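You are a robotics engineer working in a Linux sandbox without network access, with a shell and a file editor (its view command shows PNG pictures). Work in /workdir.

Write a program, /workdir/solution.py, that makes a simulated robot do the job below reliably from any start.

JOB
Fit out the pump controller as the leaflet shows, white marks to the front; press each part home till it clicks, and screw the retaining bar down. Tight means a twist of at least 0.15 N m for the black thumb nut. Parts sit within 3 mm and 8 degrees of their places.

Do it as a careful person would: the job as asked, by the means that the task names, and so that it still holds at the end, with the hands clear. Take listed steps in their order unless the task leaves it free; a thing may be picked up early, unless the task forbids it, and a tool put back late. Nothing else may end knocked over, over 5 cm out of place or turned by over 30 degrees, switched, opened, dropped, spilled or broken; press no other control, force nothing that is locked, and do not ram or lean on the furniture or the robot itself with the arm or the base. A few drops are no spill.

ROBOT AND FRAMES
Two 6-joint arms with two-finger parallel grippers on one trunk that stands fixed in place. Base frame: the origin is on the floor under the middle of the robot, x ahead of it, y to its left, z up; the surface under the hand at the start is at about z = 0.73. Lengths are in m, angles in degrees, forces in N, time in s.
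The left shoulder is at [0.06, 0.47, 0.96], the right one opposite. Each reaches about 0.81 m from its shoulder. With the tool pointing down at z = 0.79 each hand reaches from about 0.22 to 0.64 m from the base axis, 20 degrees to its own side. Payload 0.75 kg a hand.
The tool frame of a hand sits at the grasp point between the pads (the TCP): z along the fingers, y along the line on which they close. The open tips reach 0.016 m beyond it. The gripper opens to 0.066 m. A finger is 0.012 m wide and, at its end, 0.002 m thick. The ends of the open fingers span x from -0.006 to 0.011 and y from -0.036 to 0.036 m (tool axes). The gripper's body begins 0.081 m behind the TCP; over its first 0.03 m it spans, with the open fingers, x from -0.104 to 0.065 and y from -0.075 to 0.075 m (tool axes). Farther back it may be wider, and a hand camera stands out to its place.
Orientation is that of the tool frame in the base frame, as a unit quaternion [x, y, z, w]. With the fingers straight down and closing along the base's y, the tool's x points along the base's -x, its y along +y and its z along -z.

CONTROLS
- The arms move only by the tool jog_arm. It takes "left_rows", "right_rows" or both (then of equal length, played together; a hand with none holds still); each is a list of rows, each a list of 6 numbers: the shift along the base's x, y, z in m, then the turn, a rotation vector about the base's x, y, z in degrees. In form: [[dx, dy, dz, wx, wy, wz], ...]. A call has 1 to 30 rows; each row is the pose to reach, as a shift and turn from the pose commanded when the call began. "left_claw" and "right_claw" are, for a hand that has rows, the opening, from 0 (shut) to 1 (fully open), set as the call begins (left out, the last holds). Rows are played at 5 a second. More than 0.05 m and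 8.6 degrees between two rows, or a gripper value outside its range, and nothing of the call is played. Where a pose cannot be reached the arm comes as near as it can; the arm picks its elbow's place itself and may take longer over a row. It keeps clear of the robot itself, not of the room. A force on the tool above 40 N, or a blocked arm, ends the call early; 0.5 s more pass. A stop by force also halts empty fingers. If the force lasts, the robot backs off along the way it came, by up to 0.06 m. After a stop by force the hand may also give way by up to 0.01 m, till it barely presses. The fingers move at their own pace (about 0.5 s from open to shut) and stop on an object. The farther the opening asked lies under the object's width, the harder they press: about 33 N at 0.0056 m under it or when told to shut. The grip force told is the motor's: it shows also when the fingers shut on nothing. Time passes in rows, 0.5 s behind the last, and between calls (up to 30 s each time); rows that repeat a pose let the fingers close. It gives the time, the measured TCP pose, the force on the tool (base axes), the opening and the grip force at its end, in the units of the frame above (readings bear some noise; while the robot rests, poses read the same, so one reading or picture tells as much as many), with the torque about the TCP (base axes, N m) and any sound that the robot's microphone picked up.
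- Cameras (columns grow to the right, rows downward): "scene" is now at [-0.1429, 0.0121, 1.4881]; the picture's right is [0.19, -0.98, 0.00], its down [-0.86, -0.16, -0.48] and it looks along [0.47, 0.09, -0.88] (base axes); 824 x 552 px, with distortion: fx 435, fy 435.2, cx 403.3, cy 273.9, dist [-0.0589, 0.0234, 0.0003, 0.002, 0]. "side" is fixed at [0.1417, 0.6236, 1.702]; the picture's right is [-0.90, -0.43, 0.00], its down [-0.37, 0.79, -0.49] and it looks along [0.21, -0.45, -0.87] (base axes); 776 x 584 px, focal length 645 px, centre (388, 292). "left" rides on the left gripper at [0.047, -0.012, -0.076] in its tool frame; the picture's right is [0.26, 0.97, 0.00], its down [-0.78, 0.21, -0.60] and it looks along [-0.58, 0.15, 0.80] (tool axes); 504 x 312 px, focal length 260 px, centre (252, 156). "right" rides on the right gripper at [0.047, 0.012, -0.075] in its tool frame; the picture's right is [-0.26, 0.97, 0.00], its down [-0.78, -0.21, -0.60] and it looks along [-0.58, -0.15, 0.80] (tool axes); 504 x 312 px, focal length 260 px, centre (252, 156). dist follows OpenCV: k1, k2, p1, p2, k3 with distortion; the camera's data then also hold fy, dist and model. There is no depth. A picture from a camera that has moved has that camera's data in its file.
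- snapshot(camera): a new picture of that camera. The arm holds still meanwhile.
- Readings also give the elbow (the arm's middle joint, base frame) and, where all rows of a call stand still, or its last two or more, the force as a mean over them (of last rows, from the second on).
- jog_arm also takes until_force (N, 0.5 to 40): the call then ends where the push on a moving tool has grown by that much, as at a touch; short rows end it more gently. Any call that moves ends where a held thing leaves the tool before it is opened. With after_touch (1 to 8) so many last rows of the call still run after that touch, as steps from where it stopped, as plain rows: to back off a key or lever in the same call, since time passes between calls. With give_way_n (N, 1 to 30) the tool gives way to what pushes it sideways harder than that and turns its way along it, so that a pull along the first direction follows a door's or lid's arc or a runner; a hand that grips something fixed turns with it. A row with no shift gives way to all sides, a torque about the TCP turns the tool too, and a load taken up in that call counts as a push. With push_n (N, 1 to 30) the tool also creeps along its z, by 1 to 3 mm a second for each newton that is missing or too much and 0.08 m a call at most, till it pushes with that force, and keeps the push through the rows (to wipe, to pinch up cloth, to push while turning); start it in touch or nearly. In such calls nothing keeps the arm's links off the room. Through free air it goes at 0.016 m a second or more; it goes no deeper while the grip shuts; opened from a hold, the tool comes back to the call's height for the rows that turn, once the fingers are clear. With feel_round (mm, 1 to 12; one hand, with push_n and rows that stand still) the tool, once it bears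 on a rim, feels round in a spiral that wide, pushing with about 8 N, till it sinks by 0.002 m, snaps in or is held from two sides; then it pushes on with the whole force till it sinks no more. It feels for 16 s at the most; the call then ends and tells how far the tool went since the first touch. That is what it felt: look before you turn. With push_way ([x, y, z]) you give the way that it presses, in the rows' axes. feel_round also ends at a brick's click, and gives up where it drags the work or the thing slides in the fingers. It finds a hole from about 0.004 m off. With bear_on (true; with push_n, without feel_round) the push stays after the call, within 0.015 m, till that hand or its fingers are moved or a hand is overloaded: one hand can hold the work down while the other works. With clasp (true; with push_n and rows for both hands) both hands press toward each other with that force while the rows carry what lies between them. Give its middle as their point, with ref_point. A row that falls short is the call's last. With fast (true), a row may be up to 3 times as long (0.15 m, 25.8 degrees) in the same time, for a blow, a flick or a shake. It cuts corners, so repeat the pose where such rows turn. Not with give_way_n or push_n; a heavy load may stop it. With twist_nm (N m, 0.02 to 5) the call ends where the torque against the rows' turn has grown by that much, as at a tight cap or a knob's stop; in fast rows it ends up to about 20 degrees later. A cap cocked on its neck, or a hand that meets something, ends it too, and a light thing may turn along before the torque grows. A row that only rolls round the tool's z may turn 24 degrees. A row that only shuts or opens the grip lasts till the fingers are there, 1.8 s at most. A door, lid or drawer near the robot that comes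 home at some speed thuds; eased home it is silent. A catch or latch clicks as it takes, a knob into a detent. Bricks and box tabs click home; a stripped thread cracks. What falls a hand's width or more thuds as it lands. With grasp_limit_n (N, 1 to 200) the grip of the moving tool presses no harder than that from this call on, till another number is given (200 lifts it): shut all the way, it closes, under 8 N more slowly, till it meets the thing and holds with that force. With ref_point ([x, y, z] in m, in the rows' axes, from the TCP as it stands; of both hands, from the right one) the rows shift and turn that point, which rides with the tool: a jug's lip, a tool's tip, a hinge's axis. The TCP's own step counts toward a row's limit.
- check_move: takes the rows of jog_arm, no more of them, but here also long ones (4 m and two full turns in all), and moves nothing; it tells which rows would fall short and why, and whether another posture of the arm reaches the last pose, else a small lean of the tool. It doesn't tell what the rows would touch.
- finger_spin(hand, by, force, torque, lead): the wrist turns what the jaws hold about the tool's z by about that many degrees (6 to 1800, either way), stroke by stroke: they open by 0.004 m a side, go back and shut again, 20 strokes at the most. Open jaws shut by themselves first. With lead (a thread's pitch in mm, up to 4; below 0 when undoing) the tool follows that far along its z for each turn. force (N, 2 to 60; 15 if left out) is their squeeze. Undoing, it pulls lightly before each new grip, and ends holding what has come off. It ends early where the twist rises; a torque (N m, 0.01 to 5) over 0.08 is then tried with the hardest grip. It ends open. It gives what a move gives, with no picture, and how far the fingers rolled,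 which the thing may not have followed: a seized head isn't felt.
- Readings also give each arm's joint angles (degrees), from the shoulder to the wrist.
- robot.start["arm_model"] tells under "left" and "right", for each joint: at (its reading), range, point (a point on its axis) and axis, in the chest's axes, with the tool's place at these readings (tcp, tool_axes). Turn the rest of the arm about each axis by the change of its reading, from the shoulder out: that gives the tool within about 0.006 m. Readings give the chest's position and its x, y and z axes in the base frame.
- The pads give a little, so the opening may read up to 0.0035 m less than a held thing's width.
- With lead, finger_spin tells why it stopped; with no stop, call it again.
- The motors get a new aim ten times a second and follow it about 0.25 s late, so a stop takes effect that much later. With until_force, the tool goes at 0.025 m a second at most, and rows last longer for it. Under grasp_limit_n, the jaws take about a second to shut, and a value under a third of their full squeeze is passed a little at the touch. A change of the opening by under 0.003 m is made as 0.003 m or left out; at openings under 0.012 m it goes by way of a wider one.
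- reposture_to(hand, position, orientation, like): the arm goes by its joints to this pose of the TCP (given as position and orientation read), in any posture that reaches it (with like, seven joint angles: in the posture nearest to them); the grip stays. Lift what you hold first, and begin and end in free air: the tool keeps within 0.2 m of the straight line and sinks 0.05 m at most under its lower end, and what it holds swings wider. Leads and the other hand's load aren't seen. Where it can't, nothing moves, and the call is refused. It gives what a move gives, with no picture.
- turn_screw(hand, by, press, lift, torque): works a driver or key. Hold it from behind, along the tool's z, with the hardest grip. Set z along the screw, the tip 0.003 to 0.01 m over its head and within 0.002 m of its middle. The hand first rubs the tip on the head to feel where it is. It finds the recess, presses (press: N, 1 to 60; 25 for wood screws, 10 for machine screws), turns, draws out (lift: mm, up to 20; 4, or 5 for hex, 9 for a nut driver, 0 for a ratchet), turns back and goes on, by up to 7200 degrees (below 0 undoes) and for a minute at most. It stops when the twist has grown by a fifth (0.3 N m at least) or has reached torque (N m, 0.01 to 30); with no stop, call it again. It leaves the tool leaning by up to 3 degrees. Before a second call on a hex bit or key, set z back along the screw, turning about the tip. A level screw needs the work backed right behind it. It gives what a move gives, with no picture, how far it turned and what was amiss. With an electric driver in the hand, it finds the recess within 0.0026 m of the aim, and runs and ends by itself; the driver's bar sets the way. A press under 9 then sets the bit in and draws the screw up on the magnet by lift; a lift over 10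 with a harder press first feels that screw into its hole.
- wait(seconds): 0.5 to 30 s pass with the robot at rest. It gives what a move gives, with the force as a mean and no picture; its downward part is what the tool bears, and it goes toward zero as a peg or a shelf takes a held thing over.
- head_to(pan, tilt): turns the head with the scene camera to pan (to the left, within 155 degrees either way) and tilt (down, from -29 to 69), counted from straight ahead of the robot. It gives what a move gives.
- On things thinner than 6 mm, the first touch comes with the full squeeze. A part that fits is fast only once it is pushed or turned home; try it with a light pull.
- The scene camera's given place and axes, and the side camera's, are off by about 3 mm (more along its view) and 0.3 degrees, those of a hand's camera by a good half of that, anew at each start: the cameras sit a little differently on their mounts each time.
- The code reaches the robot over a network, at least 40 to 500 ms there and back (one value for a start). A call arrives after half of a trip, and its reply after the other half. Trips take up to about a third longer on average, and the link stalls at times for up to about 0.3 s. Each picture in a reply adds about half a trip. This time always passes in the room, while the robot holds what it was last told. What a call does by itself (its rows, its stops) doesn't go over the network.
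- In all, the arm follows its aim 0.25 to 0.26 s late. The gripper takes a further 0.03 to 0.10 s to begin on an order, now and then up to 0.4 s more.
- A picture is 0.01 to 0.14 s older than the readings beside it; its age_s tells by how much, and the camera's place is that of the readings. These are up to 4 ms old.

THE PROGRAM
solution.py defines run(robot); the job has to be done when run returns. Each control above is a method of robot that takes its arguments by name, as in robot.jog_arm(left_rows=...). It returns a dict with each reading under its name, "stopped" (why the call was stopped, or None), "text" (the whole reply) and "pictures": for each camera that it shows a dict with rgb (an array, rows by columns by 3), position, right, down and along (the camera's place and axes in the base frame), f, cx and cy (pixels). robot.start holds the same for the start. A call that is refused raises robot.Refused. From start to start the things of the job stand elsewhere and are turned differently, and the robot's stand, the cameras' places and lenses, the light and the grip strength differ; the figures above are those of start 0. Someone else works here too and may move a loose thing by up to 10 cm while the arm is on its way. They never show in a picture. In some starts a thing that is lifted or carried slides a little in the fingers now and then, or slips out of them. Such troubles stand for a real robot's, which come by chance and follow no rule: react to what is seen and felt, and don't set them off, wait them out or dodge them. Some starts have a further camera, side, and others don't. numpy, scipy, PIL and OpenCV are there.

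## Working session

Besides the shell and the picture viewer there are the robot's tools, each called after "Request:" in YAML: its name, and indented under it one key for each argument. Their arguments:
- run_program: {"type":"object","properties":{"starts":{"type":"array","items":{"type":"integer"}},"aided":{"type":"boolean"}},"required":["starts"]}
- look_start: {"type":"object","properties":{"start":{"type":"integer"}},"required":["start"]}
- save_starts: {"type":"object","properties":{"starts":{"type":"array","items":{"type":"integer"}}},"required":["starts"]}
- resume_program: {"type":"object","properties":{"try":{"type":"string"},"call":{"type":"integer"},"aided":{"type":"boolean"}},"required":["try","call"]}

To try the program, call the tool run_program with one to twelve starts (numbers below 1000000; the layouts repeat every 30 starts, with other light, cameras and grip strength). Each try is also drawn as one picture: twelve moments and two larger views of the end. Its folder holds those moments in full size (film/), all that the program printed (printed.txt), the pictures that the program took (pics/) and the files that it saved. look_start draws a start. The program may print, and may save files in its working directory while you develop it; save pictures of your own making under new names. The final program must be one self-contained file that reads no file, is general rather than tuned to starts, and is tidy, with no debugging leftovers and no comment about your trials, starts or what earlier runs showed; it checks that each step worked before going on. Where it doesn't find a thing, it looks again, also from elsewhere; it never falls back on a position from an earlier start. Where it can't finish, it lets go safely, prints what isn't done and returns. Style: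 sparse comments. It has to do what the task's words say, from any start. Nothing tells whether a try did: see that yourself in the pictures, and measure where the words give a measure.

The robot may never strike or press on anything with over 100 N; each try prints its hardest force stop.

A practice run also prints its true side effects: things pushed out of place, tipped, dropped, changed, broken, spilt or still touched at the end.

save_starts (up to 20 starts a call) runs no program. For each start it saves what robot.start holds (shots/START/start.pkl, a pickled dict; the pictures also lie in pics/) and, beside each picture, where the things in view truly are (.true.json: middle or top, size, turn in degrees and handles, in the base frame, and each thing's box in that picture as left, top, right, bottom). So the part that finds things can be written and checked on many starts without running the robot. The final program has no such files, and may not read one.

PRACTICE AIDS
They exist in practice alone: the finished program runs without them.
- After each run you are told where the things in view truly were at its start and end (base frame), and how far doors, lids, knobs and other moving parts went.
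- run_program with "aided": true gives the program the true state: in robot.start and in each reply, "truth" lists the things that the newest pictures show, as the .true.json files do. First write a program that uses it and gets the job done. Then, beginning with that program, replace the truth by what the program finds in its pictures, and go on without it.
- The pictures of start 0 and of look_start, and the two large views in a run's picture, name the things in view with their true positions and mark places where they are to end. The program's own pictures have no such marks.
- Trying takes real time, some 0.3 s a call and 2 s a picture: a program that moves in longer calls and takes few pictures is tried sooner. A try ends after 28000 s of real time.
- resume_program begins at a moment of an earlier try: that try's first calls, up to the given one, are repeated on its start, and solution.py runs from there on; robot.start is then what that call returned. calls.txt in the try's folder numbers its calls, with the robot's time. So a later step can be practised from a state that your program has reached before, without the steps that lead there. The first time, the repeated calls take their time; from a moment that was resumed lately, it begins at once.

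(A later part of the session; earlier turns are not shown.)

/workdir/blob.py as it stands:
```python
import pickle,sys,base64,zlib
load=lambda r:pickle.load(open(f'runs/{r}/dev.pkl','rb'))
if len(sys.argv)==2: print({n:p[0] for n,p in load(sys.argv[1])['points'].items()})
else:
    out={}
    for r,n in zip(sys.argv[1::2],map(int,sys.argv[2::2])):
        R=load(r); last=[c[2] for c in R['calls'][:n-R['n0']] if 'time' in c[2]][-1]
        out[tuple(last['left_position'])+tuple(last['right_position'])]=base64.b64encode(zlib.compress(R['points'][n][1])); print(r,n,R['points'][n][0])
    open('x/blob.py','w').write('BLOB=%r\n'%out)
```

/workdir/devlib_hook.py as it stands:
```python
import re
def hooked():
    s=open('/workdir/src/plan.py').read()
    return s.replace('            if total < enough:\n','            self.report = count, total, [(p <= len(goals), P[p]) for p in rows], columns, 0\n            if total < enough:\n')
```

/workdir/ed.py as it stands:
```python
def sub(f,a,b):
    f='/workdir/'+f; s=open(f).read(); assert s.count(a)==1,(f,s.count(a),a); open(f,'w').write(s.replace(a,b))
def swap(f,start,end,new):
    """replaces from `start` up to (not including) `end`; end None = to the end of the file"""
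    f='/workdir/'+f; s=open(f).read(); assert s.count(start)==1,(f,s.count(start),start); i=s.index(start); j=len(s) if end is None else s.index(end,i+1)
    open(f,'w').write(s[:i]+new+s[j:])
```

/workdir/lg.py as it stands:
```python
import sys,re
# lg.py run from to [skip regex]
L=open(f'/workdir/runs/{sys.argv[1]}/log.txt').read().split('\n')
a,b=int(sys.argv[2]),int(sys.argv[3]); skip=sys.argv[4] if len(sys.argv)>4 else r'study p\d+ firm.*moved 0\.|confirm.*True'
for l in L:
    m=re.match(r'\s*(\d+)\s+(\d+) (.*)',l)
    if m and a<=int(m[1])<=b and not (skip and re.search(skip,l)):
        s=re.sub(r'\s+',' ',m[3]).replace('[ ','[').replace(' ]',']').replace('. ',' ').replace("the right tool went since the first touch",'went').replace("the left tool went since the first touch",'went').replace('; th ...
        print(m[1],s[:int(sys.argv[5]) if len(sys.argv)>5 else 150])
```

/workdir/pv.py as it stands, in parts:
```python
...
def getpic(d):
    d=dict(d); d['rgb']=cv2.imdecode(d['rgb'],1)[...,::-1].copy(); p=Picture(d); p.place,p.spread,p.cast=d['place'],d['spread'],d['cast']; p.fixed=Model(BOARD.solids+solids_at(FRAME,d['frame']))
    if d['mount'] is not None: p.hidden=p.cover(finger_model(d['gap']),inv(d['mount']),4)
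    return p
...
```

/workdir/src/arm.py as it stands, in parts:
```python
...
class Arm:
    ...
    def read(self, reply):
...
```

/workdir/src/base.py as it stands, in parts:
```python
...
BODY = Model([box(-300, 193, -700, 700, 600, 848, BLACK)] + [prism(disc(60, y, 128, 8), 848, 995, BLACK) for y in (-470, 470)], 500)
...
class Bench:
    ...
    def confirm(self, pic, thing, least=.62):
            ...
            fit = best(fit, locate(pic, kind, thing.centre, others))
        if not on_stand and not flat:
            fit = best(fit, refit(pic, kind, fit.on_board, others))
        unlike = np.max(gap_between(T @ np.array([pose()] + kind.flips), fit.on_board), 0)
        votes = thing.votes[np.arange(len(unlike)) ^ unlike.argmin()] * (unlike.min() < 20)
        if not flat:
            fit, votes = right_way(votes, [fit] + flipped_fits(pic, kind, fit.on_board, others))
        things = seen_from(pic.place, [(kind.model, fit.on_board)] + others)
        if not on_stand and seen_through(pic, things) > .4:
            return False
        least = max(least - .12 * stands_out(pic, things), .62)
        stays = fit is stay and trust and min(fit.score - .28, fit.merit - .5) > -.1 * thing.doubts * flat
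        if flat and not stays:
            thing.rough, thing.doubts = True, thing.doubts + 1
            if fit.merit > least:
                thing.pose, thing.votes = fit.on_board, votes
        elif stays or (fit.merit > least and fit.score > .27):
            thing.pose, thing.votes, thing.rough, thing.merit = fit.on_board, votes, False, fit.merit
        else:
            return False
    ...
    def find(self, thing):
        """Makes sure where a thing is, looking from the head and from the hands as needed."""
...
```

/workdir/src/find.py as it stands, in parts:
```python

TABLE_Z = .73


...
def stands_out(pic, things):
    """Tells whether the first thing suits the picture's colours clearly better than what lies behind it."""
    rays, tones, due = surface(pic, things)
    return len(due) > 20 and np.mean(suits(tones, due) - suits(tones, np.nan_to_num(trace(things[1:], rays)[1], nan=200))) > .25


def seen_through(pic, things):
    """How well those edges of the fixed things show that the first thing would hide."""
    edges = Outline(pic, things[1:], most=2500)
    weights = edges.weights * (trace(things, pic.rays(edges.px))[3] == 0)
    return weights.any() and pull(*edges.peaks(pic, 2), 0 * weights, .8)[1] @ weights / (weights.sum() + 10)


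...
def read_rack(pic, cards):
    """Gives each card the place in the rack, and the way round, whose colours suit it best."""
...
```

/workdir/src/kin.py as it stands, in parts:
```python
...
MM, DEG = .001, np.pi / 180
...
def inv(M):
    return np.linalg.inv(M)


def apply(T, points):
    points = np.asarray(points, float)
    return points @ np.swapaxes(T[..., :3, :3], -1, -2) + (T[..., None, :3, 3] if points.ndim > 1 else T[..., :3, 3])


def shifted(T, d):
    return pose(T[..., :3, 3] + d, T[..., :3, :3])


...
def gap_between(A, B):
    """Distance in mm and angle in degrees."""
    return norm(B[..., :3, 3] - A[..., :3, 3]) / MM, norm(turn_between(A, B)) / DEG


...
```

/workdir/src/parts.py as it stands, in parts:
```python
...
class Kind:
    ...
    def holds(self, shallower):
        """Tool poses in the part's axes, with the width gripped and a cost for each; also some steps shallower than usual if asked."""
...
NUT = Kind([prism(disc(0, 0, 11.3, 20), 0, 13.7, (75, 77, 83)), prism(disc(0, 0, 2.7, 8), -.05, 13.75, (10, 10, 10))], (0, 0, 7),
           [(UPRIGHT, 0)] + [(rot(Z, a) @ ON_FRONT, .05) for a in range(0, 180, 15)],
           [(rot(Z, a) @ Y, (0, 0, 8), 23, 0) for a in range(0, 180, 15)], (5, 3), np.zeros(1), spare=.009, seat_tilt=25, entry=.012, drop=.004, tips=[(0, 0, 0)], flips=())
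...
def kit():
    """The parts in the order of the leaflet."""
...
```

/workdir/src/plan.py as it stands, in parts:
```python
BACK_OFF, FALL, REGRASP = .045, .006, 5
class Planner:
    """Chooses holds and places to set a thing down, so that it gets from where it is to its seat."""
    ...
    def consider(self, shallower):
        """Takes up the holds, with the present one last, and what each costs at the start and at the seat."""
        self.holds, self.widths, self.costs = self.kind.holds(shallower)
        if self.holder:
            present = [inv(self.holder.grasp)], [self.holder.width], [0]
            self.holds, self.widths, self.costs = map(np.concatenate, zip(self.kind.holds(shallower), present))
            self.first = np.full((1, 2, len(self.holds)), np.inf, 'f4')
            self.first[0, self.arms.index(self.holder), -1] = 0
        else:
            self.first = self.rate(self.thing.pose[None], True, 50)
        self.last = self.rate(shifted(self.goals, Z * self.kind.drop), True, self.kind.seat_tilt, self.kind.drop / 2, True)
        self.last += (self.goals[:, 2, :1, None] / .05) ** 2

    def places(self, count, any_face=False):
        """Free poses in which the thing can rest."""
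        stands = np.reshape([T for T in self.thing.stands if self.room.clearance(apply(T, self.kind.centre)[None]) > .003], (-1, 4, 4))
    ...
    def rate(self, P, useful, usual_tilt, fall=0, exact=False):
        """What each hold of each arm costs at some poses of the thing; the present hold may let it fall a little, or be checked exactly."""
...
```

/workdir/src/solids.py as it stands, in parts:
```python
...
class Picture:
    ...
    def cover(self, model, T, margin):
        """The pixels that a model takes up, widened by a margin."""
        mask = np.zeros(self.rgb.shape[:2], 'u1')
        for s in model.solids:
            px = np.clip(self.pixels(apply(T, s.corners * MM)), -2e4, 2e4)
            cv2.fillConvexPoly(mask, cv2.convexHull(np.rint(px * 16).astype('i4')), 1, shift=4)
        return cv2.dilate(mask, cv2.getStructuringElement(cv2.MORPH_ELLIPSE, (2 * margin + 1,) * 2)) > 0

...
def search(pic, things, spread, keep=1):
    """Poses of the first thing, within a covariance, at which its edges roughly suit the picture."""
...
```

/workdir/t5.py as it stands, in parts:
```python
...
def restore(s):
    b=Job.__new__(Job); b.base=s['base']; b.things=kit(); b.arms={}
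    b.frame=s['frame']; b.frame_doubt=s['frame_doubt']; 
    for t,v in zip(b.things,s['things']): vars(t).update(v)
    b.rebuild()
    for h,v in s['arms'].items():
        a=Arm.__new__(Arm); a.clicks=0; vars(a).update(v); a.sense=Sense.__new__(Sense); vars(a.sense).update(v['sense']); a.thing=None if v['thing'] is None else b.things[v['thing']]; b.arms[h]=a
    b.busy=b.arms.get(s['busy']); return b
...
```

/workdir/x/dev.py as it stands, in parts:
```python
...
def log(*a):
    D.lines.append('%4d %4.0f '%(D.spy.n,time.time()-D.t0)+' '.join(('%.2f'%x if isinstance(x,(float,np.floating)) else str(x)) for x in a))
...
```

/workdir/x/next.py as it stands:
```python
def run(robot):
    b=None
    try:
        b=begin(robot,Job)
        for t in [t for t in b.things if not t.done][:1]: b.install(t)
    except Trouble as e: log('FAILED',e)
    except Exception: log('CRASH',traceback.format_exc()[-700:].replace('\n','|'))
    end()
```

```bash
cd /workdir && for r in runs/05[04]_start*; do grep -h "study" $r/log.txt | head -0; done; python - <<'E'
import glob,re,collections
import numpy as np
G=collections.defaultdict(list)
for f in sorted(glob.glob('runs/0[45]*_start*/log.txt')):
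    L=open(f).read().split('\n'); w=None
    for l in L:
        m=re.search(r'plan (.*?) \d+ [\d.]+ [LR] w(\d+)',l)
        if m: name,w=m.group(1).split()[-1],int(m.group(2))
        m=re.search(r'picked True ([\d.]+)',l)
        if m: G[name,w].append((float(m.group(1))-w,f.split('/')[1],l[:5]))
for k,v in sorted(G.items()):
    a=np.array([x[0] for x in v]); print(k,len(a),np.percentile(a,[0,5,50,95,100]).round(1),[(round(x[0],1),x[1],x[2]) for x in v if x[0]>np.median(a)+.6][:8])
E
```

```text
('bar', 18) 25 [-1.  -1.  -0.9 -0.3  0.5] [(0.5, '054_start82', ' 448 ')]
('card', 14) 123 [-1.2 -1.2 -1.  -1.  -0.9] []
('module', 40) 5 [-0.8 -0.8 -0.6 -0.5 -0.5] []
('module', 55) 1 [-0.6 -0.6 -0.6 -0.6 -0.6] []
('module', 58) 29 [-0.8 -0.7 -0.6 -0.4  0.6] [(0.6, '054_start84', ' 263 ')]
('nut', 23) 62 [-2.3 -2.2 -1.3 -0.7 -0.6] [(-0.7, '050_start72', ' 579 '), (-0.7, '050_start73', ' 531 '), (-0.7, '050_start73', ' 643 '), (-0.7, '050_start77', ' 520 '), (-0.7, '054_start70', ' 694 '), (-0.7, '054_start80', ' 530 '), (-0.6, '054_start93', ' 618 ')]
('plug', 26) 6 [-1.2 -1.2 -1.2 -1.  -1. ] []
('plug', 31) 113 [-1.4 -1.3 -1.2 -1.1 -0.9] []
('relay', 21) 1 [-1.1 -1.1 -1.1 -1.1 -1.1] []
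('relay', 28) 98 [-1.4 -1.3 -1.1 -1.  -0.8] []
('relay', 43) 9 [-1.2 -1.2 -1.2 -1.  -1. ] []
```

```bash
cd /workdir && python lg.py 054_start82 421 520 'look|frame' | cut -c1-190 | head -90; python lg.py 054_start84 245 290 'look|frame' | cut -c1-190
```

```text
421  rise p125 orange card 0 0.72 [0 -0 -0.3 -0.5 -0 0.1]
421 ## point done orange card
424  confirm p126 retaining bar True 0.82 0.79 1.21 [-105.2 309.7 16.1] up [-0 0 1.]
424 plan retaining bar 0 4.04 L w18 c0.3 5>5(seat)
426  confirm p127 retaining bar True 0.78 0.92 1.24 [-105.5 309.8 16.2] up [-0 0 1.]
431  study p128 firm 0.64 0.26 0.64 moved 0.41 gap 17.2 
431 picked True 17.20 33.10
431 plan retaining bar 0 3.75 L w18 c0.0 -1>5(seat)
432 stopped stopped in row 6 (left hand): the held thing left the tool
441 COMB p132 retaining bar 1.01 [-65 274 0.] [-120.4 308.3 19.5] up [-0.44 -0 0.9]
441 plan retaining bar 0 4.11 L w18 c0.3 27>5(seat)
443  confirm p133 retaining bar True 0.60 0.74 0.96 [-118.2 306.9 19.6] up [-0.45 -0.01 0.9]
448  study p134 LOOSE 0.43 10.49 0.48 moved 7.67 [-0.5 -4.9 -2.3 -1.4 0.9 0.2] gap 18.5 
448 picked True 18.50 33.00
448 plan retaining bar 0 2.13 L w18 c0.0 -1>6(seat)
451  study p135 LOOSE 0.53 0.63 0.58 moved 6.32 [0.3 3.6 1.4 2.1 -0.3 -0.3] gap 18.5 [2.2 -4.1 38.8 -1.4 1.2 -0.5]
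451 plan retaining bar 0 2.25 L w18 c0.0 -1>4(seat)
453  study p136 firm 0.54 0.81 0.55 moved 1.46 gap 18.5 [2.6 1.2 39.7 -0.2 1.1 -0.2]
453 ## point over retaining bar
455  study p137 firm 0.55 0.35 0.54 moved 0.77 gap 18.5 [2.9 -0 21.9 0.3 1.2 0.3]
458  study p138 firm 0.54 0.66 0.53 moved 1.30 gap 18.5 [0.2 0.6 22.7 -0.4 -0.2 -0.1]
461  study p139 firm 0.54 1.34 0.54 moved 1.79 gap 18.5 [-1.9 2.7 20 0.9 0.7 -0.9]
464  study p140 firm 0.51 2.11 0.55 moved 1.89 gap 18.5 [1.5 2.6 22.9 1.2 -0.2 0.2]
466  lined [1.8 1.4 23.7 -0.2 -0.1 0.6]
469  study p141 LOOSE 0.62 7.17 0.68 moved 14.84 [-0.6 -2.4 -2.6 -4.7 -0.1 1.1] gap 18.5 [3.1 5.7 9.9 6.5 -0.2 -0.3]
469  IN False [3.1 5.7 9.9 6.5 -0.2 -0.3] 20.19
471  study p142 firm 0.60 1.30 0.61 moved 1.90 gap 18.5 [2.9 6.1 20.8 7.3 -0.1 -0.2]
471 plan retaining bar 0 2.23 L w18 c0.0 -1>11(seat)
474  study p143 firm 0.69 0.36 0.72 moved 0.82 gap 18.5 [-0.4 -1.4 36 0.4 0.2 0.2]
474 ## point over retaining bar
476  study p144 firm 0.70 0.12 0.72 moved 0.27 gap 18.5 [-0.1 -2.1 21.9 -0.3 0.1 -0.1]
479  study p145 firm 0.70 0.09 0.74 moved 0.34 gap 18.3 [0.3 -0 21.3 0.1 0.1 -0.3]
482  study p146 firm 0.71 0.06 0.74 moved 0.38 gap 18.3 [0.8 -2.1 25.8 -0.4 -0.2 0.1]
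484  study p147 firm 0.70 0.02 0.74 moved 0.16 gap 18.3 [0.7 -0.5 22.9 0 -0.2 0.1]
486  lined [-0.7 -0 23.2 -0 0.1 -0.]
488 stopped stopped in row 3 (left hand): it sank and bears again, or is held from two sides
491 ## point released
492  rise p148 retaining bar 16.52 0.67 [-1.5 0 16.5 -2 -2.2 0.4]
501 POKED 0
502  rise p150 retaining bar 20.76 0.58 [-0.6 -0.1 20.8 -0.2 -0.7 0.1]
502 plan retaining bar 0 3.72 L w18 c0.3 5>5(seat)
504  confirm p151 retaining bar True 0.58 0.50 0.83 [37.6 63.1 139.8] up [-0 -0 1.]
510  confirm p152 retaining bar True 0.57 0.49 0.81 [37.9 64.3 139.9] up [-0 0 1.]
510 picked False 23.10 0.00
513  confirm p153 retaining bar True 0.63 0.86 1.02 [24.2 96.4 48.5] up [1 0.01 0.03]
514 BACK OFF no way was found to bring the retaining bar to its place
518  confirm p155 retaining bar False 0.20 0.48 0.41 [50.6 95.5 28.2] up [0 -0 1.]
251 COMB p72 supply module 0.24 [-35 -394 0.] [-57.9 -416.8 15.8] up [0.03 0.05 1.]
255  confirm p74 supply module True 0.67 0.61 0.98 [-60.1 -419.8 19.1] up [0 -1 -0.]
255 plan supply module 0 6.36 R w58 c1.0 60>30(seat)
257  confirm p75 supply module True 0.65 0.52 0.90 [-60.6 -419.1 19.6] up [-0.01 -1 -0.]
263  study p76 LOOSE 0.19 0.63 0.66 moved 9.58 [-1.6 0.7 -6.4 1.3 4.3 0.] gap 58.6 
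263 picked True 58.60 32.60
263 plan supply module 0 2.31 R w58 c0.0 -1>29(seat)
266  study p77 firm 0.69 0.50 0.70 moved 0.48 gap 57.8 [-3 -1.5 16.8 -0.4 -0.2 0.4]
266 ## point over supply module
268  study p78 firm 0.70 0.17 0.70 moved 0.27 gap 57.8 [-2.8 -0.6 8.4 -0.3 0 0.1]
271  study p79 firm 0.70 0.12 0.70 moved 0.25 gap 57.8 [-1.5 -1 8.2 -0.3 -0.1 -0.2]
274  study p80 firm 0.69 0.11 0.69 moved 0.21 gap 57.8 [-0.4 0.3 12.5 -0 -0.1 0.]
276  study p81 firm 0.61 0.07 0.62 moved 0.19 gap 57.8 [-0.5 0.4 11.4 -0.1 -0.2 0.3]
277  lined [-0.3 -0.1 11.5 -0.2 0.1 0.2]
279  bear 8 [0.3 -0.5 1.9 -0.1 0 -0.1] [-3.4 -1.8 6.1] 
280  bear 18 [0.4 -0.4 1.5 -0.1 0.1 -0.1] [9.1 10.1 18.3] 
281  bear 26 [0.7 0 0.1 -0.1 0.1 -0.2] [-2.2 -2.6 20.5] ['heard: snap']
281  pushed 1 [0.7 0 0.1 -0.1 0.1 -0.2]
282  bear 0 [0.5 0.3 0.2 0.4 0.2 -0.1] [-0.4 0.1 2.8] 
283  study p82 firm 0.70 0.38 0.70 moved 0.46 gap 57.8 [0.1 0.4 0.2 0.3 0.1 0.1]
283  IN 1 [0.1 0.4 0.2 0.3 0.1 0.1]
286 ## point released
287  rise p83 supply module 0 0.59 [-0 0 -0.3 -0.2 -0.2 0.]
287 ## point done supply module
```

```bash
cd /workdir && cp -r src old/src_054b && python - <<'E'
from ed import *
sub('src/base.py',"""        if not on_stand and seen_through(pic, things) > .4:
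            return False
        least = max(least - .12 * stands_out(pic, things), .62)
""","""        if not on_stand and (seen_through(pic, things) > .4 or apply(fit.on_board, kind.centre)[0] < TABLE_EDGE + .005):
            return False
        like_any_strip = kind is NUT and abs(fit.on_board[2, 2]) < .7
        least = max(least - .12 * stands_out(pic, things), .62) + .15 * like_any_strip
""")
sub('src/find.py',"TABLE_Z = .73\n","TABLE_Z, TABLE_EDGE = .73, -.23\n")
sub('src/plan.py',"""        self.last += (self.goals[:, 2, :1, None] / .05) ** 2
""","""        self.last += (self.goals[:, 2, :1, None] / .05) ** 2
        if self.holder and self.holder.gap > self.holder.width:  # it is caught askew, by its edges
            self.last[..., -1] += 15
""")
E
cat t30.py | head -40; cat t5.py; cat devlib.py; ls t*.py
```

```text
from t5 import *
R=load('054_start84')
b=restore(pickle.loads(R['points'][452][1])); th=b.things[9]
th.pose=R['pics'][147]['show'][-1][1];th.rough=False
print(th.pose)
P=Planner(b,th); f=np.isfinite(P.first[0,0]); H=P.holds[f]
ang=np.arctan2(H[:,1,2],-H[:,2,2])/DEG
print('first',sorted(set(zip(np.round(ang),np.round(H[:,0,1]),P.widths[f]))))
S=P.places(0); c=P.rate(S,True,50,FALL)
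for k,T in enumerate(S):
    g=np.isfinite(c[k,0])&(P.widths>.05); H=P.holds[g]; ang=np.arctan2(H[:,1,2],-H[:,2,2])/DEG
    print(np.round(T[1,3]/MM),np.round(T[0,0]),(g&f).sum(),[(s,ang[np.round(H[:,0,1])==s].min(initial=99).round(),ang[np.round(H[:,0,1])==s].max(initial=-99).round()) for s in (-1,1)])
    if k in (4,5):
        TT=T@P.holds[f]; print('   slack',b.arms['left'].slack(TT).round()[::2],'\n   headroom',(P.room.headroom(apply(TT,hand_points(.063,*EDGES)),0)[0]/MM).round()[::2])
from pv import *
import copy
def restore(s):
    b=Job.__new__(Job); b.base=s['base']; b.things=kit(); b.arms={}
    b.frame=s['frame']; b.frame_doubt=s['frame_doubt']; 
    for t,v in zip(b.things,s['things']): vars(t).update(v)
    b.rebuild()
    for h,v in s['arms'].items():
        a=Arm.__new__(Arm); a.clicks=0; vars(a).update(v); a.sense=Sense.__new__(Sense); vars(a.sense).update(v['sense']); a.thing=None if v['thing'] is None else b.things[v['thing']]; b.arms[h]=a
    b.busy=b.arms.get(s['busy']); return b
def show(P,th):
    count,total,path,grips,it=P.report; H=len(P.holds); prev=th.pose; d=[]
    for (seat,T),g in zip(path,grips):
        h=P.holds[g%H]; tl=lambda A:-1 if A is None else np.arccos(-(A@h)[2,2])/DEG
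        d.append('%s w%.0f c%.1f %.0f>%.0f(%s)'%('LR'[g//H],P.widths[g%H]/MM,P.costs[g%H],tl(prev),tl(T),'seat' if seat else '%d,%d %s'%(T[0,3]/MM,T[1,3]/MM,'up' if T[2,2]>.9 else 'ly'))); prev=T
    print(th.name,count,'%.1f'%total,' '.join(d))
if __name__=='__main__':
    R=load(sys.argv[1])
    for e in R['extra'][:1]:
        print(e[0]); b=restore(e[1]); th=b.things[e[2]]; print(th.pose,th.centre)
        P=Planner(b,th)
        first=P.rate(th.pose[None],True,50); print(np.isfinite(first).sum((0,2)))
        try: P.next_step()
        except Trouble as x: print(x)
        show(P,th)
import pickle,sys,time,os
MODS=open('/workdir/src/ORDER').read().split()
for f in MODS: exec(compile(open(f'/workdir/src/{f}.py').read(),f'/workdir/src/{f}.py','exec'))
def overlay(pic,things_list,sc=2,flip=True,tag='',crop=None):
    im=cv2.resize(np.ascontiguousarray(pic.rgb[...,::-1]),None,fx=sc,fy=sc,interpolation=cv2.INTER_CUBIC)
    for k,things in enumerate(things_list):
        o=Outline(pic,things,most=4000)
        for p,c in zip(o.px,o.crease):
            u=np.rint((p+.5)*sc-.5).astype(int); im[u[1]:u[1]+1+(sc>2.5),u[0]:u[0]+1+(sc>2.5)]=[(255,0,255),(0,0,255),(255,255,0)][k%3] if not c else (0,255,255)
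    if crop is not None:
        c,w=crop; im=cv2.getRectSubPix(im,(w,w),tuple(float(v) for v in np.rint((np.array(c)+.5)*sc)-.5))
    if flip: im=im[::-1,::-1].copy()
    cv2.putText(im,tag,(4,14),0,0.45,(0,255,255),1)
    return im
def sheet(ims,cols,out='/workdir/v/a.png'):
    h=max(i.shape[0] for i in ims); w=max(i.shape[1] for i in ims)
    ims=[cv2.copyMakeBorder(i,0,h-i.shape[0],0,w-i.shape[1],0) for i in ims]
    while len(ims)%cols: ims.append(np.zeros_like(ims[0]))
    cv2.imwrite(out,np.vstack([np.hstack(ims[k:k+cols]) for k in range(0,len(ims),cols)]))
np.set_printoptions(suppress=True,linewidth=200,precision=3)
t.py
t1.py
t10.py
t11.py
t12.py
t13.py
t14.py
t15.py
t16.py
t17.py
t18.py
t19.py
t2.py
t20.py
t21.py
t22.py
t23.py
t24.py
t25.py
t26.py
t27.py
t28.py
t29.py
t3.py
t30.py
t31.py
t4.py
t5.py
t6.py
t7.py
t8.py
t9.py
tabulate.py
tplan.py
treg.py
tstroke.py
```

```bash
cd /workdir && cat pv.py | head -30; cat t31.py; ls -d runs/04[5-9]* runs/05* | tr '\n' ' '
```

```text
from devlib import *
# pv.py run cols scale [cropmm] idx...   (idx like 5 or 3-9)
def load(run): return pickle.load(open(f'/workdir/runs/{run}/dev.pkl','rb'))
def getpic(d):
    d=dict(d); d['rgb']=cv2.imdecode(d['rgb'],1)[...,::-1].copy(); p=Picture(d); p.place,p.spread,p.cast=d['place'],d['spread'],d['cast']; p.fixed=Model(BOARD.solids+solids_at(FRAME,d['frame']))
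    if d['mount'] is not None: p.hidden=p.cover(finger_model(d['gap']),inv(d['mount']),4)
    return p
if __name__=='__main__':
    K=kit(); ims=[]; cols,sc,crop=int(sys.argv[1]),float(sys.argv[2]),int(sys.argv[3])
    for a in sys.argv[4:]:
        if 'start' in a: R=load(a); name=a; continue
        r=[int(x) for x in a.split('-')]
        for k in range(r[0],min(r[-1]+1,len(R['pics']))):
            d=R['pics'][k]; p=getpic(d); shown={i:T for i,T in d['show']}
            others=[(K[i].kind.model,T) for i,T in enumerate(d['poses']) if T is not None and i not in shown]
            L=[seen_from(p.place,[(K[i].kind.model,T),(p.fixed,pose())]+others) for i,T in shown.items()][-1:]
            if sc>0: L.append(seen_from(p.place,[(p.fixed,pose())]+others+[(K[i].kind.model,T) for i,T in shown.items()]))
            c=None
            if crop and shown:
                i,T=d['show'][-1]; c=(np.clip(p.pixels(apply(inv(p.place)@T,K[i].kind.centre)),0,p.size),crop)
            ims.append(overlay(p,L,sc=abs(sc),flip=d['cam']!='scene',crop=c,tag=f'{name[4:]} p{k} n{d["n"]}'+d['tag']))
    sheet(ims,cols)
from t5 import *
from devlib_hook import hooked
import devlib
exec(hooked(),vars(devlib)); Planner=devlib.Planner
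run,call,i=sys.argv[1],int(sys.argv[2]),int(sys.argv[3])
R=load(run)
b=restore(pickle.loads(R['points'][call][1])); th=b.things[i]; kind=th.kind
r2=np.random.default_rng(int(sys.argv[4])); room=b.room(th); fine=kind.model.skin(3)
n=0
while n<int(sys.argv[5]):
    T=kind.resting(rot(Z,r2.uniform(0,360))@kind.faces[r2.integers(2)][0],r2.uniform([-.15,.0,0],[.09,.43,0]))
    lift=[h for h in (0.0003,.0123,.0203) if room.clearance(apply(shifted(T,Z*h),fine))>0]
    if not lift: continue
    th.pose=shifted(T,Z*lift[0]); th.rough=False; th.stops=[]; n+=1; t0=time.time()
    P=Planner(b,th); print(np.round(th.centre/MM),'handle way',th.pose[:2,2].round(1),end=' ')
    try: P.next_step(); print('%.0fs'%(time.time()-t0),end=' '); show(P,th)
    except Trouble: print('NONE',np.isfinite(P.first).sum(),'%.0fs'%(time.time()-t0))
runs/045_start63 runs/046_start63 runs/047_start81 runs/048_start63 runs/049_start81 runs/050_start62 runs/050_start64 runs/050_start65 runs/050_start67 runs/050_start68 runs/050_start72 runs/050_start73 runs/050_start74 runs/050_start75 runs/050_start76 runs/050_start77 runs/050_start78 runs/051_start78 runs/052_start76 runs/053_start67 runs/054_start111 runs/054_start70 runs/054_start71 runs/054_start79 runs/054_start80 runs/054_start82 runs/054_start83 runs/054_start84 runs/054_start86 runs/054_start91 runs/054_start93 runs/054_start96 
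```

```bash
cd /workdir && export OMP_NUM_THREADS=1 && cat > t32.py <<'E'
from pv import *
import glob
for f in sorted(glob.glob('runs/05[04]_start*/dev.pkl')):
    R=pickle.load(open(f,'rb')); d=R['pics'][0]; p=getpic(d)
    p.hidden=p.cover(BODY, inv(p.place) @ shifted(d['base'], [-.013, 0, -.013]), 0)
    K=[t for t in kit() if t.look=='card']; read_rack(p,K)
    old=R['pics'][1]['poses'][5:10]
    print(f.split('/')[1],[int(max(gap_between(t.pose,T))<3) for t,T in zip(K,old)])
E
python t32.py; python blob.py 054_start79 | head -20; python blob.py 054_start84 | tail -8
```

```text
050_start62 [1, 1, 1, 1, 1]
050_start64 [1, 1, 1, 1, 1]
050_start65 [1, 1, 1, 1, 1]
050_start67 [1, 1, 1, 1, 1]
050_start68 [1, 1, 1, 1, 1]
050_start72 [1, 1, 1, 1, 1]
050_start73 [1, 1, 1, 1, 1]
050_start74 [1, 1, 1, 1, 1]
050_start75 [1, 1, 1, 1, 1]
050_start76 [1, 1, 1, 1, 1]
050_start77 [1, 1, 1, 1, 1]
050_start78 [1, 1, 1, 1, 1]
054_start111 [1, 1, 1, 1, 1]
054_start70 [1, 1, 1, 1, 1]
054_start71 [1, 1, 1, 1, 1]
054_start79 [1, 1, 1, 1, 1]
054_start80 [1, 1, 1, 1, 1]
054_start82 [1, 1, 1, 1, 1]
054_start83 [1, 1, 1, 1, 1]
054_start84 [1, 1, 1, 1, 1]
054_start86 [1, 1, 1, 1, 1]
054_start91 [1, 1, 1, 1, 1]
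054_start93 [1, 1, 1, 1, 1]
054_start96 [1, 1, 1, 1, 1]
{29: 'surveyed', 55: 'over green plug', 71: 'over green plug', 90: 'released', 91: 'done green plug', 117: 'over grey plug', 136: 'over grey plug', 159: 'over grey plug', 196: 'over grey plug', 222: 'released', 223: 'done grey plug', 247: 'over rear relay', 268: 'released', 269: 'done rear relay', 292: 'over front relay', 310: 'released', 311: 'done front relay', 322: 'over supply module', 341: 'released', 342: 'done supply module', 364: 'over red card', 383: 'released', 384: 'done red card', 396: 'over yellow card', 409: 'released', 410: 'done yellow card', 423: 'over blue card', 438: 'released', 439: 'done blue card', 454: 'over black card', 469: 'released', 470: 'done black card', 482: 'over orange card', 499: 'released', 500: 'done orange card', 513: 'over retaining bar', 526: 'released', 527: 'done retaining bar', 655: 'end'}
{23: 'surveyed', 57: 'over green plug', 68: 'released', 69: 'done green plug', 109: 'over grey plug', 130: 'released', 131: 'done grey plug', 171: 'over rear relay', 194: 'released', 195: 'done rear relay', 210: 'over front relay', 233: 'released', 234: 'done front relay', 266: 'over supply module', 286: 'released', 287: 'done supply module', 300: 'over red card', 321: 'released', 322: 'done red card', 334: 'over yellow card', 347: 'released', 348: 'done yellow card', 363: 'over blue card', 371: 'over blue card', 384: 'over blue card', 400: 'over blue card', 423: 'released', 424: 'done blue card', 436: 'over black card', 451: 'released', 452: 'done black card', 868: 'end'}
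```

```bash
cd /workdir && python blob.py 054_start84 452 054_start82 421 && python build.py x/dev.py x/blob.py x/next.py
```

```text
054_start84 452 done black card
054_start82 421 done orange card
2243 lines
```

Request:
resume_program:
  try: "054_start84"
  call: 452

```text
start 84: the program ran to its end; ended at 944 s after 38 calls; force stops 0; side effects: none; picture: runs/055_start84/film.png
truly, at the start (base frame, m): retaining bar middle [0.287, 0.46, 0.756], turned -90.0 degrees; red plug-in card middle [0.417, 0.414, 0.793], turned -90.0 degrees; yellow plug-in card middle [0.417, 0.549, 0.793], turned -90.0 degrees; blue plug-in card middle [0.417, 0.461, 0.793], turned 90.0 degrees; black plug-in card middle [0.417, 0.369, 0.793], turned -90.0 degrees; orange plug-in card middle [0.417, 0.504, 0.793], turned -90.0 degrees; supply module middle [0.343, -0.27, 0.76], turned -50.0 degrees; amber relay middle [0.242, 0.007, 0.75], turned -169.0 degrees; amber relay middle [0.452, -0.155, 0.762], turned 0.0 degrees; green terminal plug middle [0.369, -0.203, 0.748], turned 80.0 degrees; grey terminal plug middle [0.404, -0.077, 0.748], turned -177.0 degrees; black thumb nut middle [0.334, -0.125, 0.747], turned 115.0 degrees; black thumb nut middle [0.27, -0.175, 0.747], turned 59.0 degrees; controller frame middle [0.392, 0.15, 0.807], turned -90.0 degrees; controller kit board middle [0.362, 0.15, 0.745], turned -90.0 degrees; controller leaflet middle [0.707, 0.378, 0.863], turned -90.0 degrees
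truly, at the end (base frame, m): retaining bar middle [0.287, 0.46, 0.756], turned -90.0 degrees; red plug-in card middle [0.392, 0.277, 0.819], turned -90.0 degrees; yellow plug-in card middle [0.391, 0.246, 0.819], turned -90.0 degrees; blue plug-in card middle [0.391, 0.214, 0.819], turned -90.0 degrees; black plug-in card middle [0.392, 0.182, 0.819], turned -90.0 degrees; orange plug-in card middle [0.421, 0.451, 0.766], turned -85.0 degrees; supply module middle [0.419, 0.07, 0.798], turned -90.0 degrees; amber relay middle [0.442, 0.008, 0.788], turned -90.0 degrees; amber relay middle [0.39, 0.008, 0.789], turned -90.0 degrees; green terminal plug middle [0.336, 0.075, 0.779], turned -90.0 degrees; grey terminal plug middle [0.336, 0.015, 0.779], turned -90.0 degrees; black thumb nut middle [0.334, -0.125, 0.747], turned 115.0 degrees; black thumb nut middle [0.27, -0.175, 0.747], turned 59.0 degrees; controller leaflet middle [0.707, 0.378, 0.863], turned -90.0 degrees; controller frame middle [0.391, 0.15, 0.807], turned -90.0 degrees; black measuring lead middle [0.661, 0.622, 0.732]
490 calls 106 s
```

Request:
resume_program:
  try: "054_start82"
  call: 421

```text
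start 82: the program ran to its end; ended at 854 s after 59 calls; force stops 0; side effects: none; picture: runs/056_start82/film.png
truly, at the start (base frame, m): retaining bar middle [0.287, 0.41, 0.756], turned -90.0 degrees; red plug-in card middle [0.417, 0.364, 0.793], turned -90.0 degrees; yellow plug-in card middle [0.417, 0.499, 0.793], turned -90.0 degrees; blue plug-in card middle [0.417, 0.411, 0.793], turned 90.0 degrees; black plug-in card middle [0.417, 0.319, 0.793], turned -90.0 degrees; orange plug-in card middle [0.417, 0.454, 0.793], turned -90.0 degrees; supply module middle [0.422, -0.348, 0.759], turned -90.0 degrees; amber relay middle [0.322, -0.231, 0.75], turned -165.0 degrees; amber relay middle [0.313, -0.104, 0.75], turned 130.0 degrees; green terminal plug middle [0.399, -0.1, 0.748], turned 5.0 degrees; grey terminal plug middle [0.335, -0.159, 0.748], turned -171.0 degrees; black thumb nut middle [0.254, -0.083, 0.747], turned 167.0 degrees; black thumb nut middle [0.249, -0.145, 0.747], turned 154.0 degrees; controller frame middle [0.392, 0.1, 0.807], turned -90.0 degrees; controller kit board middle [0.362, 0.1, 0.745], turned -90.0 degrees
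truly, at the end (base frame, m): retaining bar middle [0.43, 0.164, 0.859], turned 90.0 degrees; red plug-in card middle [0.393, 0.228, 0.819], turned -90.0 degrees; yellow plug-in card middle [0.392, 0.196, 0.819], turned -90.0 degrees; blue plug-in card middle [0.392, 0.164, 0.819], turned -90.0 degrees; black plug-in card middle [0.392, 0.132, 0.819], turned -90.0 degrees; orange plug-in card middle [0.392, 0.1, 0.819], turned -90.0 degrees; supply module middle [0.42, 0.02, 0.798], turned -90.0 degrees; amber relay middle [0.444, -0.042, 0.788], turned -90.0 degrees; amber relay middle [0.392, -0.042, 0.788], turned -90.0 degrees; green terminal plug middle [0.337, 0.025, 0.779], turned -89.0 degrees; grey terminal plug middle [0.337, -0.035, 0.779], turned -89.0 degrees; black thumb nut middle [0.254, -0.083, 0.747], turned 167.0 degrees; black thumb nut middle [0.249, -0.145, 0.747], turned 154.0 degrees; controller frame middle [0.392, 0.1, 0.807], turned -90.0 degrees; controller kit board middle [0.362, 0.1, 0.745], turned -90.0 degrees; controller leaflet middle [0.707, 0.328, 0.863], turned -90.0 degrees
480 calls 130 s
```

```bash
cd /workdir && python lg.py 055_start84 452 520 'zzz' | cut -c1-200; echo; python lg.py 056_start82 421 520 'look|frame' | cut -c1-190
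```

```text
455  confirm p0 orange card True 0.62 0.53 0.89 [24.3 352.9 58.1] up [-0 0.03 1.]
455 plan orange card 0 0.74 L w14 c0.0 2>0(seat)
457  confirm p1 orange card True 0.73 0.69 1.08 [24.3 352.8 58.] up [-0 0.04 1.]
461 stopped stopped in row 11 (left hand): the held thing left the tool
464  look p2 False 0.39 1785 0.63
470 COMB p5 orange card 0.87 [24 353 0.] [28.4 296.2 27.] up [0 1 0.04]
471 BACK OFF no way was found to bring the orange card to its place
473  frame 0.61 1491 0.00 [-0.3 -0.5 -0.1] 0.88
475  frame 0 0 0.00 [-0.3 -0.5 -0.1] 1.74
475  confirm p7 orange card True 0.64 0.48 0.88 [28.7 295.8 27.] up [-0 1 0.04]
476 BACK OFF no way was found to bring the orange card to its place
478  frame 0.60 1497 0.00 [-0.3 -0.6 -0.2] 0.88
480  frame 0 0 0.00 [-0.3 -0.6 -0.2] 1.74
480  confirm p9 orange card True 0.64 0.50 0.89 [28.7 295.9 27.] up [-0 1 0.04]
481 BACK OFF no way was found to bring the orange card to its place
483  frame 0.60 1491 0.00 [-0.3 -0.6 -0.2] 0.88
485  frame 0 0 0.00 [-0.3 -0.6 -0.2] 1.74
485  confirm p11 orange card True 0.64 0.53 0.90 [29 296 27.1] up [-0.01 1 0.03]
486 BACK OFF no way was found to bring the orange card to its place
488  frame 0.60 1494 0.00 [-0.4 -0.6 -0.1] 0.88
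490  frame 0 0 0.00 [-0.4 -0.6 -0.1] 1.74
490  confirm p13 orange card True 0.64 0.49 0.89 [28.7 296 27.1] up [-0.01 1 0.03]
490 FAILED no way was found to bring the orange card to its place
490 ## point end

424  confirm p0 retaining bar True 0.83 0.75 1.20 [-105.3 309.7 16.1] up [-0 0 1.]
424 plan retaining bar 0 4.05 L w18 c0.3 5>5(seat)
426  confirm p1 retaining bar True 0.78 0.89 1.23 [-105.5 309.8 16.2] up [-0 0 1.]
432  study p2 firm 0.58 0.32 0.59 moved 0.37 gap 17.2 
432 picked True 17.20 33.10
432 plan retaining bar 0 3.74 L w18 c0.0 -1>5(seat)
433 stopped stopped in row 6 (left hand): the held thing left the tool
442 COMB p6 retaining bar 1.03 [-73 286 0.] [-92.6 299.6 15.8] up [-0.61 -0.09 -0.78]
443 BACK OFF no way was found to bring the retaining bar to its place
447  confirm p8 retaining bar True 0.84 0.79 1.24 [-92.8 299.5 14.7] up [-0.08 0.1 0.99]
447 plan retaining bar 0 4.28 L w18 c0.3 12>5(seat)
449  confirm p9 retaining bar True 0.80 0.82 1.19 [-92.7 300.9 14.1] up [-0.08 0.08 0.99]
456  study p10 LOOSE 0.63 1.56 0.69 moved 6.76 [-0.7 3.7 -3.1 0.5 -1.3 -0.1] gap 17.2 
456 picked True 17.20 33.20
456 plan retaining bar 0 3.20 L w18 c0.0 -1>6(seat)
459  study p11 firm 0.76 0.27 0.80 moved 0.34 gap 17.2 [0.8 0.3 39.1 -0.2 3.1 -0.4]
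459 ## point over retaining bar
461  study p12 firm 0.77 0.33 0.81 moved 0.46 gap 17.2 [0.7 0.2 23 0.1 3.3 -0.4]
464  study p13 firm 0.80 0.23 0.82 moved 0.31 gap 17.2 [-0.7 0.4 22.2 0.4 3.3 0.1]
467  study p14 firm 0.77 0.21 0.81 moved 0.30 gap 17.2 [1.2 1 22.6 -0.1 3 0.1]
470  study p15 firm 0.77 0.21 0.82 moved 0.32 gap 17.2 [0.5 -0.8 22.9 -0.1 3 -0.]
471  lined [-0.4 0 22.6 -0 3.1 -0.]
474  study p16 firm 0.79 0.32 0.82 moved 0.61 gap 17.2 [0.4 -0.1 12 0.3 3.2 0.]
476  study p17 firm 0.78 0.29 0.82 moved 0.40 gap 17.2 [0.3 -0.2 6.4 0.4 3.2 -0.1]
476  IN True [0.3 -0.2 6.4 0.4 3.2 -0.1] 7.08
479 ## point released
480  rise p18 retaining bar 0.38 0.81 [0.3 -0.1 0.4 0.1 0.7 0.2]
480 ## point done retaining bar
480 ## point end
```

```bash
cd /workdir && export OMP_NUM_THREADS=1 && python pv.py 2 1.3 0 055_start84 2 3 7 9 && cat > t33.py <<'E'
from t5 import *
from devlib_hook import hooked
import devlib
exec(hooked(),vars(devlib)); Planner=devlib.Planner
R=load('055_start84')
e=R['extra'][-1]; b=restore(e[1]); th=b.things[e[2]]; print(th.pose,th.centre)
P=Planner(b,th)
for s in 0,2,3:
    P.consider(s); f=np.isfinite(P.first[0]).any(0); H=P.holds[f]
    ang=np.arctan2(H[:,1,2],-H[:,2,2])/DEG
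    print(s,'first',np.isfinite(P.first[0]).sum(1),sorted(set(zip(np.round(ang),np.round(H[:,0,1]),P.widths[f]))))
    l=np.isfinite(P.last).any((0,1)); H=P.holds[l]; print('last',l.sum(),set(P.widths[l]))
    S=P.places(0); c=P.rate(S,True,50,FALL)
    for k,T in enumerate(S):
        g=np.isfinite(c[k]).any(0)&(P.widths>.05); H=P.holds[g]; ang=np.arctan2(H[:,1,2],-H[:,2,2])/DEG
        print(np.round(T[1,3]/MM),np.round(T[0,0]),(g&f).sum(),[(s,ang[np.round(H[:,0,1])==s].min(initial=99).round(),ang[np.round(H[:,0,1])==s].max(initial=-99).round()) for s in (-1,1)])
E
python t33.py
```

```text
[[ 0.996  0.008  0.087  0.025]
 [ 0.087  0.03  -0.996  0.354]
 [-0.011  1.     0.029  0.025]
 [ 0.     0.     0.     1.   ]] [0.029 0.296 0.027]
0 first [8 0] [(np.float64(-95.0), np.float64(-1.0), np.float64(0.052000000000000005)), (np.float64(-95.0), np.float64(1.0), np.float64(0.052000000000000005)), (np.float64(-90.0), np.float64(-1.0), np.float64(0.052000000000000005)), (np.float64(-90.0), np.float64(1.0), np.float64(0.052000000000000005)), (np.float64(-85.0), np.float64(-1.0), np.float64(0.052000000000000005)), (np.float64(-85.0), np.float64(1.0), np.float64(0.052000000000000005)), (np.float64(-80.0), np.float64(-1.0), np.float64(0.052000000000000005)), (np.float64(-75.0), np.float64(-1.0), np.float64(0.052000000000000005))]
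last 256 {np.float64(0.052000000000000005), np.float64(0.014)}
220.0 1.0 0 [(-1, np.float64(-60.0), np.float64(30.0)), (1, np.float64(-60.0), np.float64(35.0))]
220.0 -1.0 0 [(-1, np.float64(-35.0), np.float64(60.0)), (1, np.float64(-30.0), np.float64(60.0))]
265.0 1.0 0 [(-1, np.float64(-60.0), np.float64(60.0)), (1, np.float64(-60.0), np.float64(35.0))]
265.0 -1.0 0 [(-1, np.float64(-35.0), np.float64(60.0)), (1, np.float64(-60.0), np.float64(60.0))]
310.0 1.0 0 [(-1, np.float64(-60.0), np.float64(60.0)), (1, np.float64(-60.0), np.float64(45.0))]
310.0 -1.0 0 [(-1, np.float64(-45.0), np.float64(60.0)), (1, np.float64(-60.0), np.float64(60.0))]
355.0 1.0 0 [(-1, np.float64(-60.0), np.float64(60.0)), (1, np.float64(-60.0), np.float64(60.0))]
355.0 -1.0 0 [(-1, np.float64(-60.0), np.float64(60.0)), (1, np.float64(-60.0), np.float64(60.0))]
400.0 1.0 0 [(-1, np.float64(-45.0), np.float64(60.0)), (1, np.float64(-50.0), np.float64(60.0))]
400.0 -1.0 0 [(-1, np.float64(-60.0), np.float64(50.0)), (1, np.float64(-60.0), np.float64(45.0))]
2 first [61  0] [(np.float64(-140.0), np.float64(1.0), np.float64(0.052000000000000005)), (np.float64(-135.0), np.float64(-1.0), np.float64(0.052000000000000005)), (np.float64(-135.0), np.float64(1.0), np.float64(0.052000000000000005)), (np.float64(-130.0), np.float64(-1.0), np.float64(0.052000000000000005)), (np.float64(-130.0), np.float64(1.0), np.float64(0.052000000000000005)), (np.float64(-125.0), np.float64(-1.0), np.float64(0.052000000000000005)), (np.float64(-125.0), np.float64(1.0), np.float64(0.052000000000000005)), (np.float64(-120.0), np.float64(-1.0), np.float64(0.052000000000000005)), (np.float64(-120.0), np.float64(1.0), np.float64(0.052000000000000005)), (np.float64(-115.0), np.float64(-1.0), np.float64(0.052000000000000005)), (np.float64(-115.0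), np.float64(1.0), np.float64(0.052000000000000005)), (np.float64(-110.0), np.float64(-1.0), np.float64(0.052000000000000005)), (np.float64(-110.0), np.float64(1.0), np.float64(0.052000000000000005)), (np.float64(-105.0), np.float64(-1.0), np.float64(0.052000000000000005)), (np.float64(-105.0), np.float64(1.0), np.float64(0.052000000000000005)), (np.float64(-100.0), np.float64(-1.0), np.float64(0.052000000000000005)), (np.float64(-100.0), np.float64(1.0), np.float64(0.052000000000000005)), (np.float64(-95.0), np.float64(-1.0), np.float64(0.052000000000000005)), (np.float64(-95.0), np.float64(1.0), np.float64(0.052000000000000005)), (np.float64(-90.0), np.float64(-1.0), np.float64(0.052000000000000005)), (np.float64(-90.0), np.float64(1.0), np.float64(0.052000000000000005)), (np.float64(-85.0), np.float64(-1.0), np.float64(0.052000000000000005)), (np.float64(-85.0), np.float64(1.0), np.float64(0.052000000000000005)), (np.float64(-80.0), np.float64(-1.0), np.float64(0.052000000000000005)), (np.float64(-75.0), np.float64(-1.0), np.float64(0.052000000000000005)), (np.float64(-70.0), np.float64(-1.0), np.float64(0.052000000000000005)), (np.float64(-70.0), np.float64(1.0), np.float64(0.052000000000000005))]
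last 557 {np.float64(0.052000000000000005), np.float64(0.014)}
220.0 1.0 0 [(-1, np.float64(-60.0), np.float64(40.0)), (1, np.float64(-60.0), np.float64(35.0))]
220.0 -1.0 0 [(-1, np.float64(-35.0), np.float64(60.0)), (1, np.float64(-40.0), np.float64(60.0))]
265.0 1.0 0 [(-1, np.float64(-60.0), np.float64(60.0)), (1, np.float64(-60.0), np.float64(35.0))]
265.0 -1.0 0 [(-1, np.float64(-35.0), np.float64(60.0)), (1, np.float64(-60.0), np.float64(60.0))]
310.0 1.0 0 [(-1, np.float64(-60.0), np.float64(60.0)), (1, np.float64(-60.0), np.float64(45.0))]
310.0 -1.0 0 [(-1, np.float64(-45.0), np.float64(60.0)), (1, np.float64(-60.0), np.float64(60.0))]
355.0 1.0 0 [(-1, np.float64(-60.0), np.float64(60.0)), (1, np.float64(-60.0), np.float64(60.0))]
355.0 -1.0 0 [(-1, np.float64(-60.0), np.float64(60.0)), (1, np.float64(-60.0), np.float64(60.0))]
400.0 1.0 0 [(-1, np.float64(-45.0), np.float64(60.0)), (1, np.float64(-50.0), np.float64(60.0))]
400.0 -1.0 0 [(-1, np.float64(-60.0), np.float64(50.0)), (1, np.float64(-60.0), np.float64(45.0))]
3 first [87  0] [(np.float64(-140.0), np.float64(1.0), np.float64(0.052000000000000005)), (np.float64(-135.0), np.float64(-1.0), np.float64(0.052000000000000005)), (np.float64(-135.0), np.float64(1.0), np.float64(0.052000000000000005)), (np.float64(-130.0), np.float64(-1.0), np.float64(0.052000000000000005)), (np.float64(-130.0), np.float64(1.0), np.float64(0.052000000000000005)), (np.float64(-125.0), np.float64(-1.0), np.float64(0.052000000000000005)), (np.float64(-125.0), np.float64(1.0), np.float64(0.052000000000000005)), (np.float64(-120.0), np.float64(-1.0), np.float64(0.052000000000000005)), (np.float64(-120.0), np.float64(1.0), np.float64(0.052000000000000005)), (np.float64(-115.0), np.float64(-1.0), np.float64(0.052000000000000005)), (np.float64(-115.0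), np.float64(1.0), np.float64(0.052000000000000005)), (np.float64(-110.0), np.float64(-1.0), np.float64(0.052000000000000005)), (np.float64(-110.0), np.float64(1.0), np.float64(0.052000000000000005)), (np.float64(-105.0), np.float64(-1.0), np.float64(0.052000000000000005)), (np.float64(-105.0), np.float64(1.0), np.float64(0.052000000000000005)), (np.float64(-100.0), np.float64(-1.0), np.float64(0.052000000000000005)), (np.float64(-100.0), np.float64(1.0), np.float64(0.052000000000000005)), (np.float64(-95.0), np.float64(-1.0), np.float64(0.052000000000000005)), (np.float64(-95.0), np.float64(1.0), np.float64(0.052000000000000005)), (np.float64(-90.0), np.float64(-1.0), np.float64(0.052000000000000005)), (np.float64(-90.0), np.float64(1.0), np.float64(0.052000000000000005)), (np.float64(-85.0), np.float64(-1.0), np.float64(0.052000000000000005)), (np.float64(-85.0), np.float64(1.0), np.float64(0.052000000000000005)), (np.float64(-80.0), np.float64(-1.0), np.float64(0.052000000000000005)), (np.float64(-75.0), np.float64(-1.0), np.float64(0.052000000000000005)), (np.float64(-70.0), np.float64(-1.0), np.float64(0.052000000000000005)), (np.float64(-70.0), np.float64(1.0), np.float64(0.052000000000000005))]
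last 708 {np.float64(0.052000000000000005), np.float64(0.014)}
220.0 1.0 0 [(-1, np.float64(-60.0), np.float64(45.0)), (1, np.float64(-60.0), np.float64(35.0))]
220.0 -1.0 0 [(-1, np.float64(-35.0), np.float64(60.0)), (1, np.float64(-45.0), np.float64(60.0))]
265.0 1.0 0 [(-1, np.float64(-60.0), np.float64(60.0)), (1, np.float64(-60.0), np.float64(35.0))]
265.0 -1.0 0 [(-1, np.float64(-35.0), np.float64(60.0)), (1, np.float64(-60.0), np.float64(60.0))]
310.0 1.0 0 [(-1, np.float64(-60.0), np.float64(60.0)), (1, np.float64(-60.0), np.float64(45.0))]
310.0 -1.0 0 [(-1, np.float64(-45.0), np.float64(60.0)), (1, np.float64(-60.0), np.float64(60.0))]
355.0 1.0 0 [(-1, np.float64(-60.0), np.float64(60.0)), (1, np.float64(-60.0), np.float64(60.0))]
355.0 -1.0 0 [(-1, np.float64(-60.0), np.float64(60.0)), (1, np.float64(-60.0), np.float64(60.0))]
400.0 1.0 0 [(-1, np.float64(-45.0), np.float64(60.0)), (1, np.float64(-50.0), np.float64(60.0))]
400.0 -1.0 0 [(-1, np.float64(-60.0), np.float64(50.0)), (1, np.float64(-60.0), np.float64(45.0))]
```

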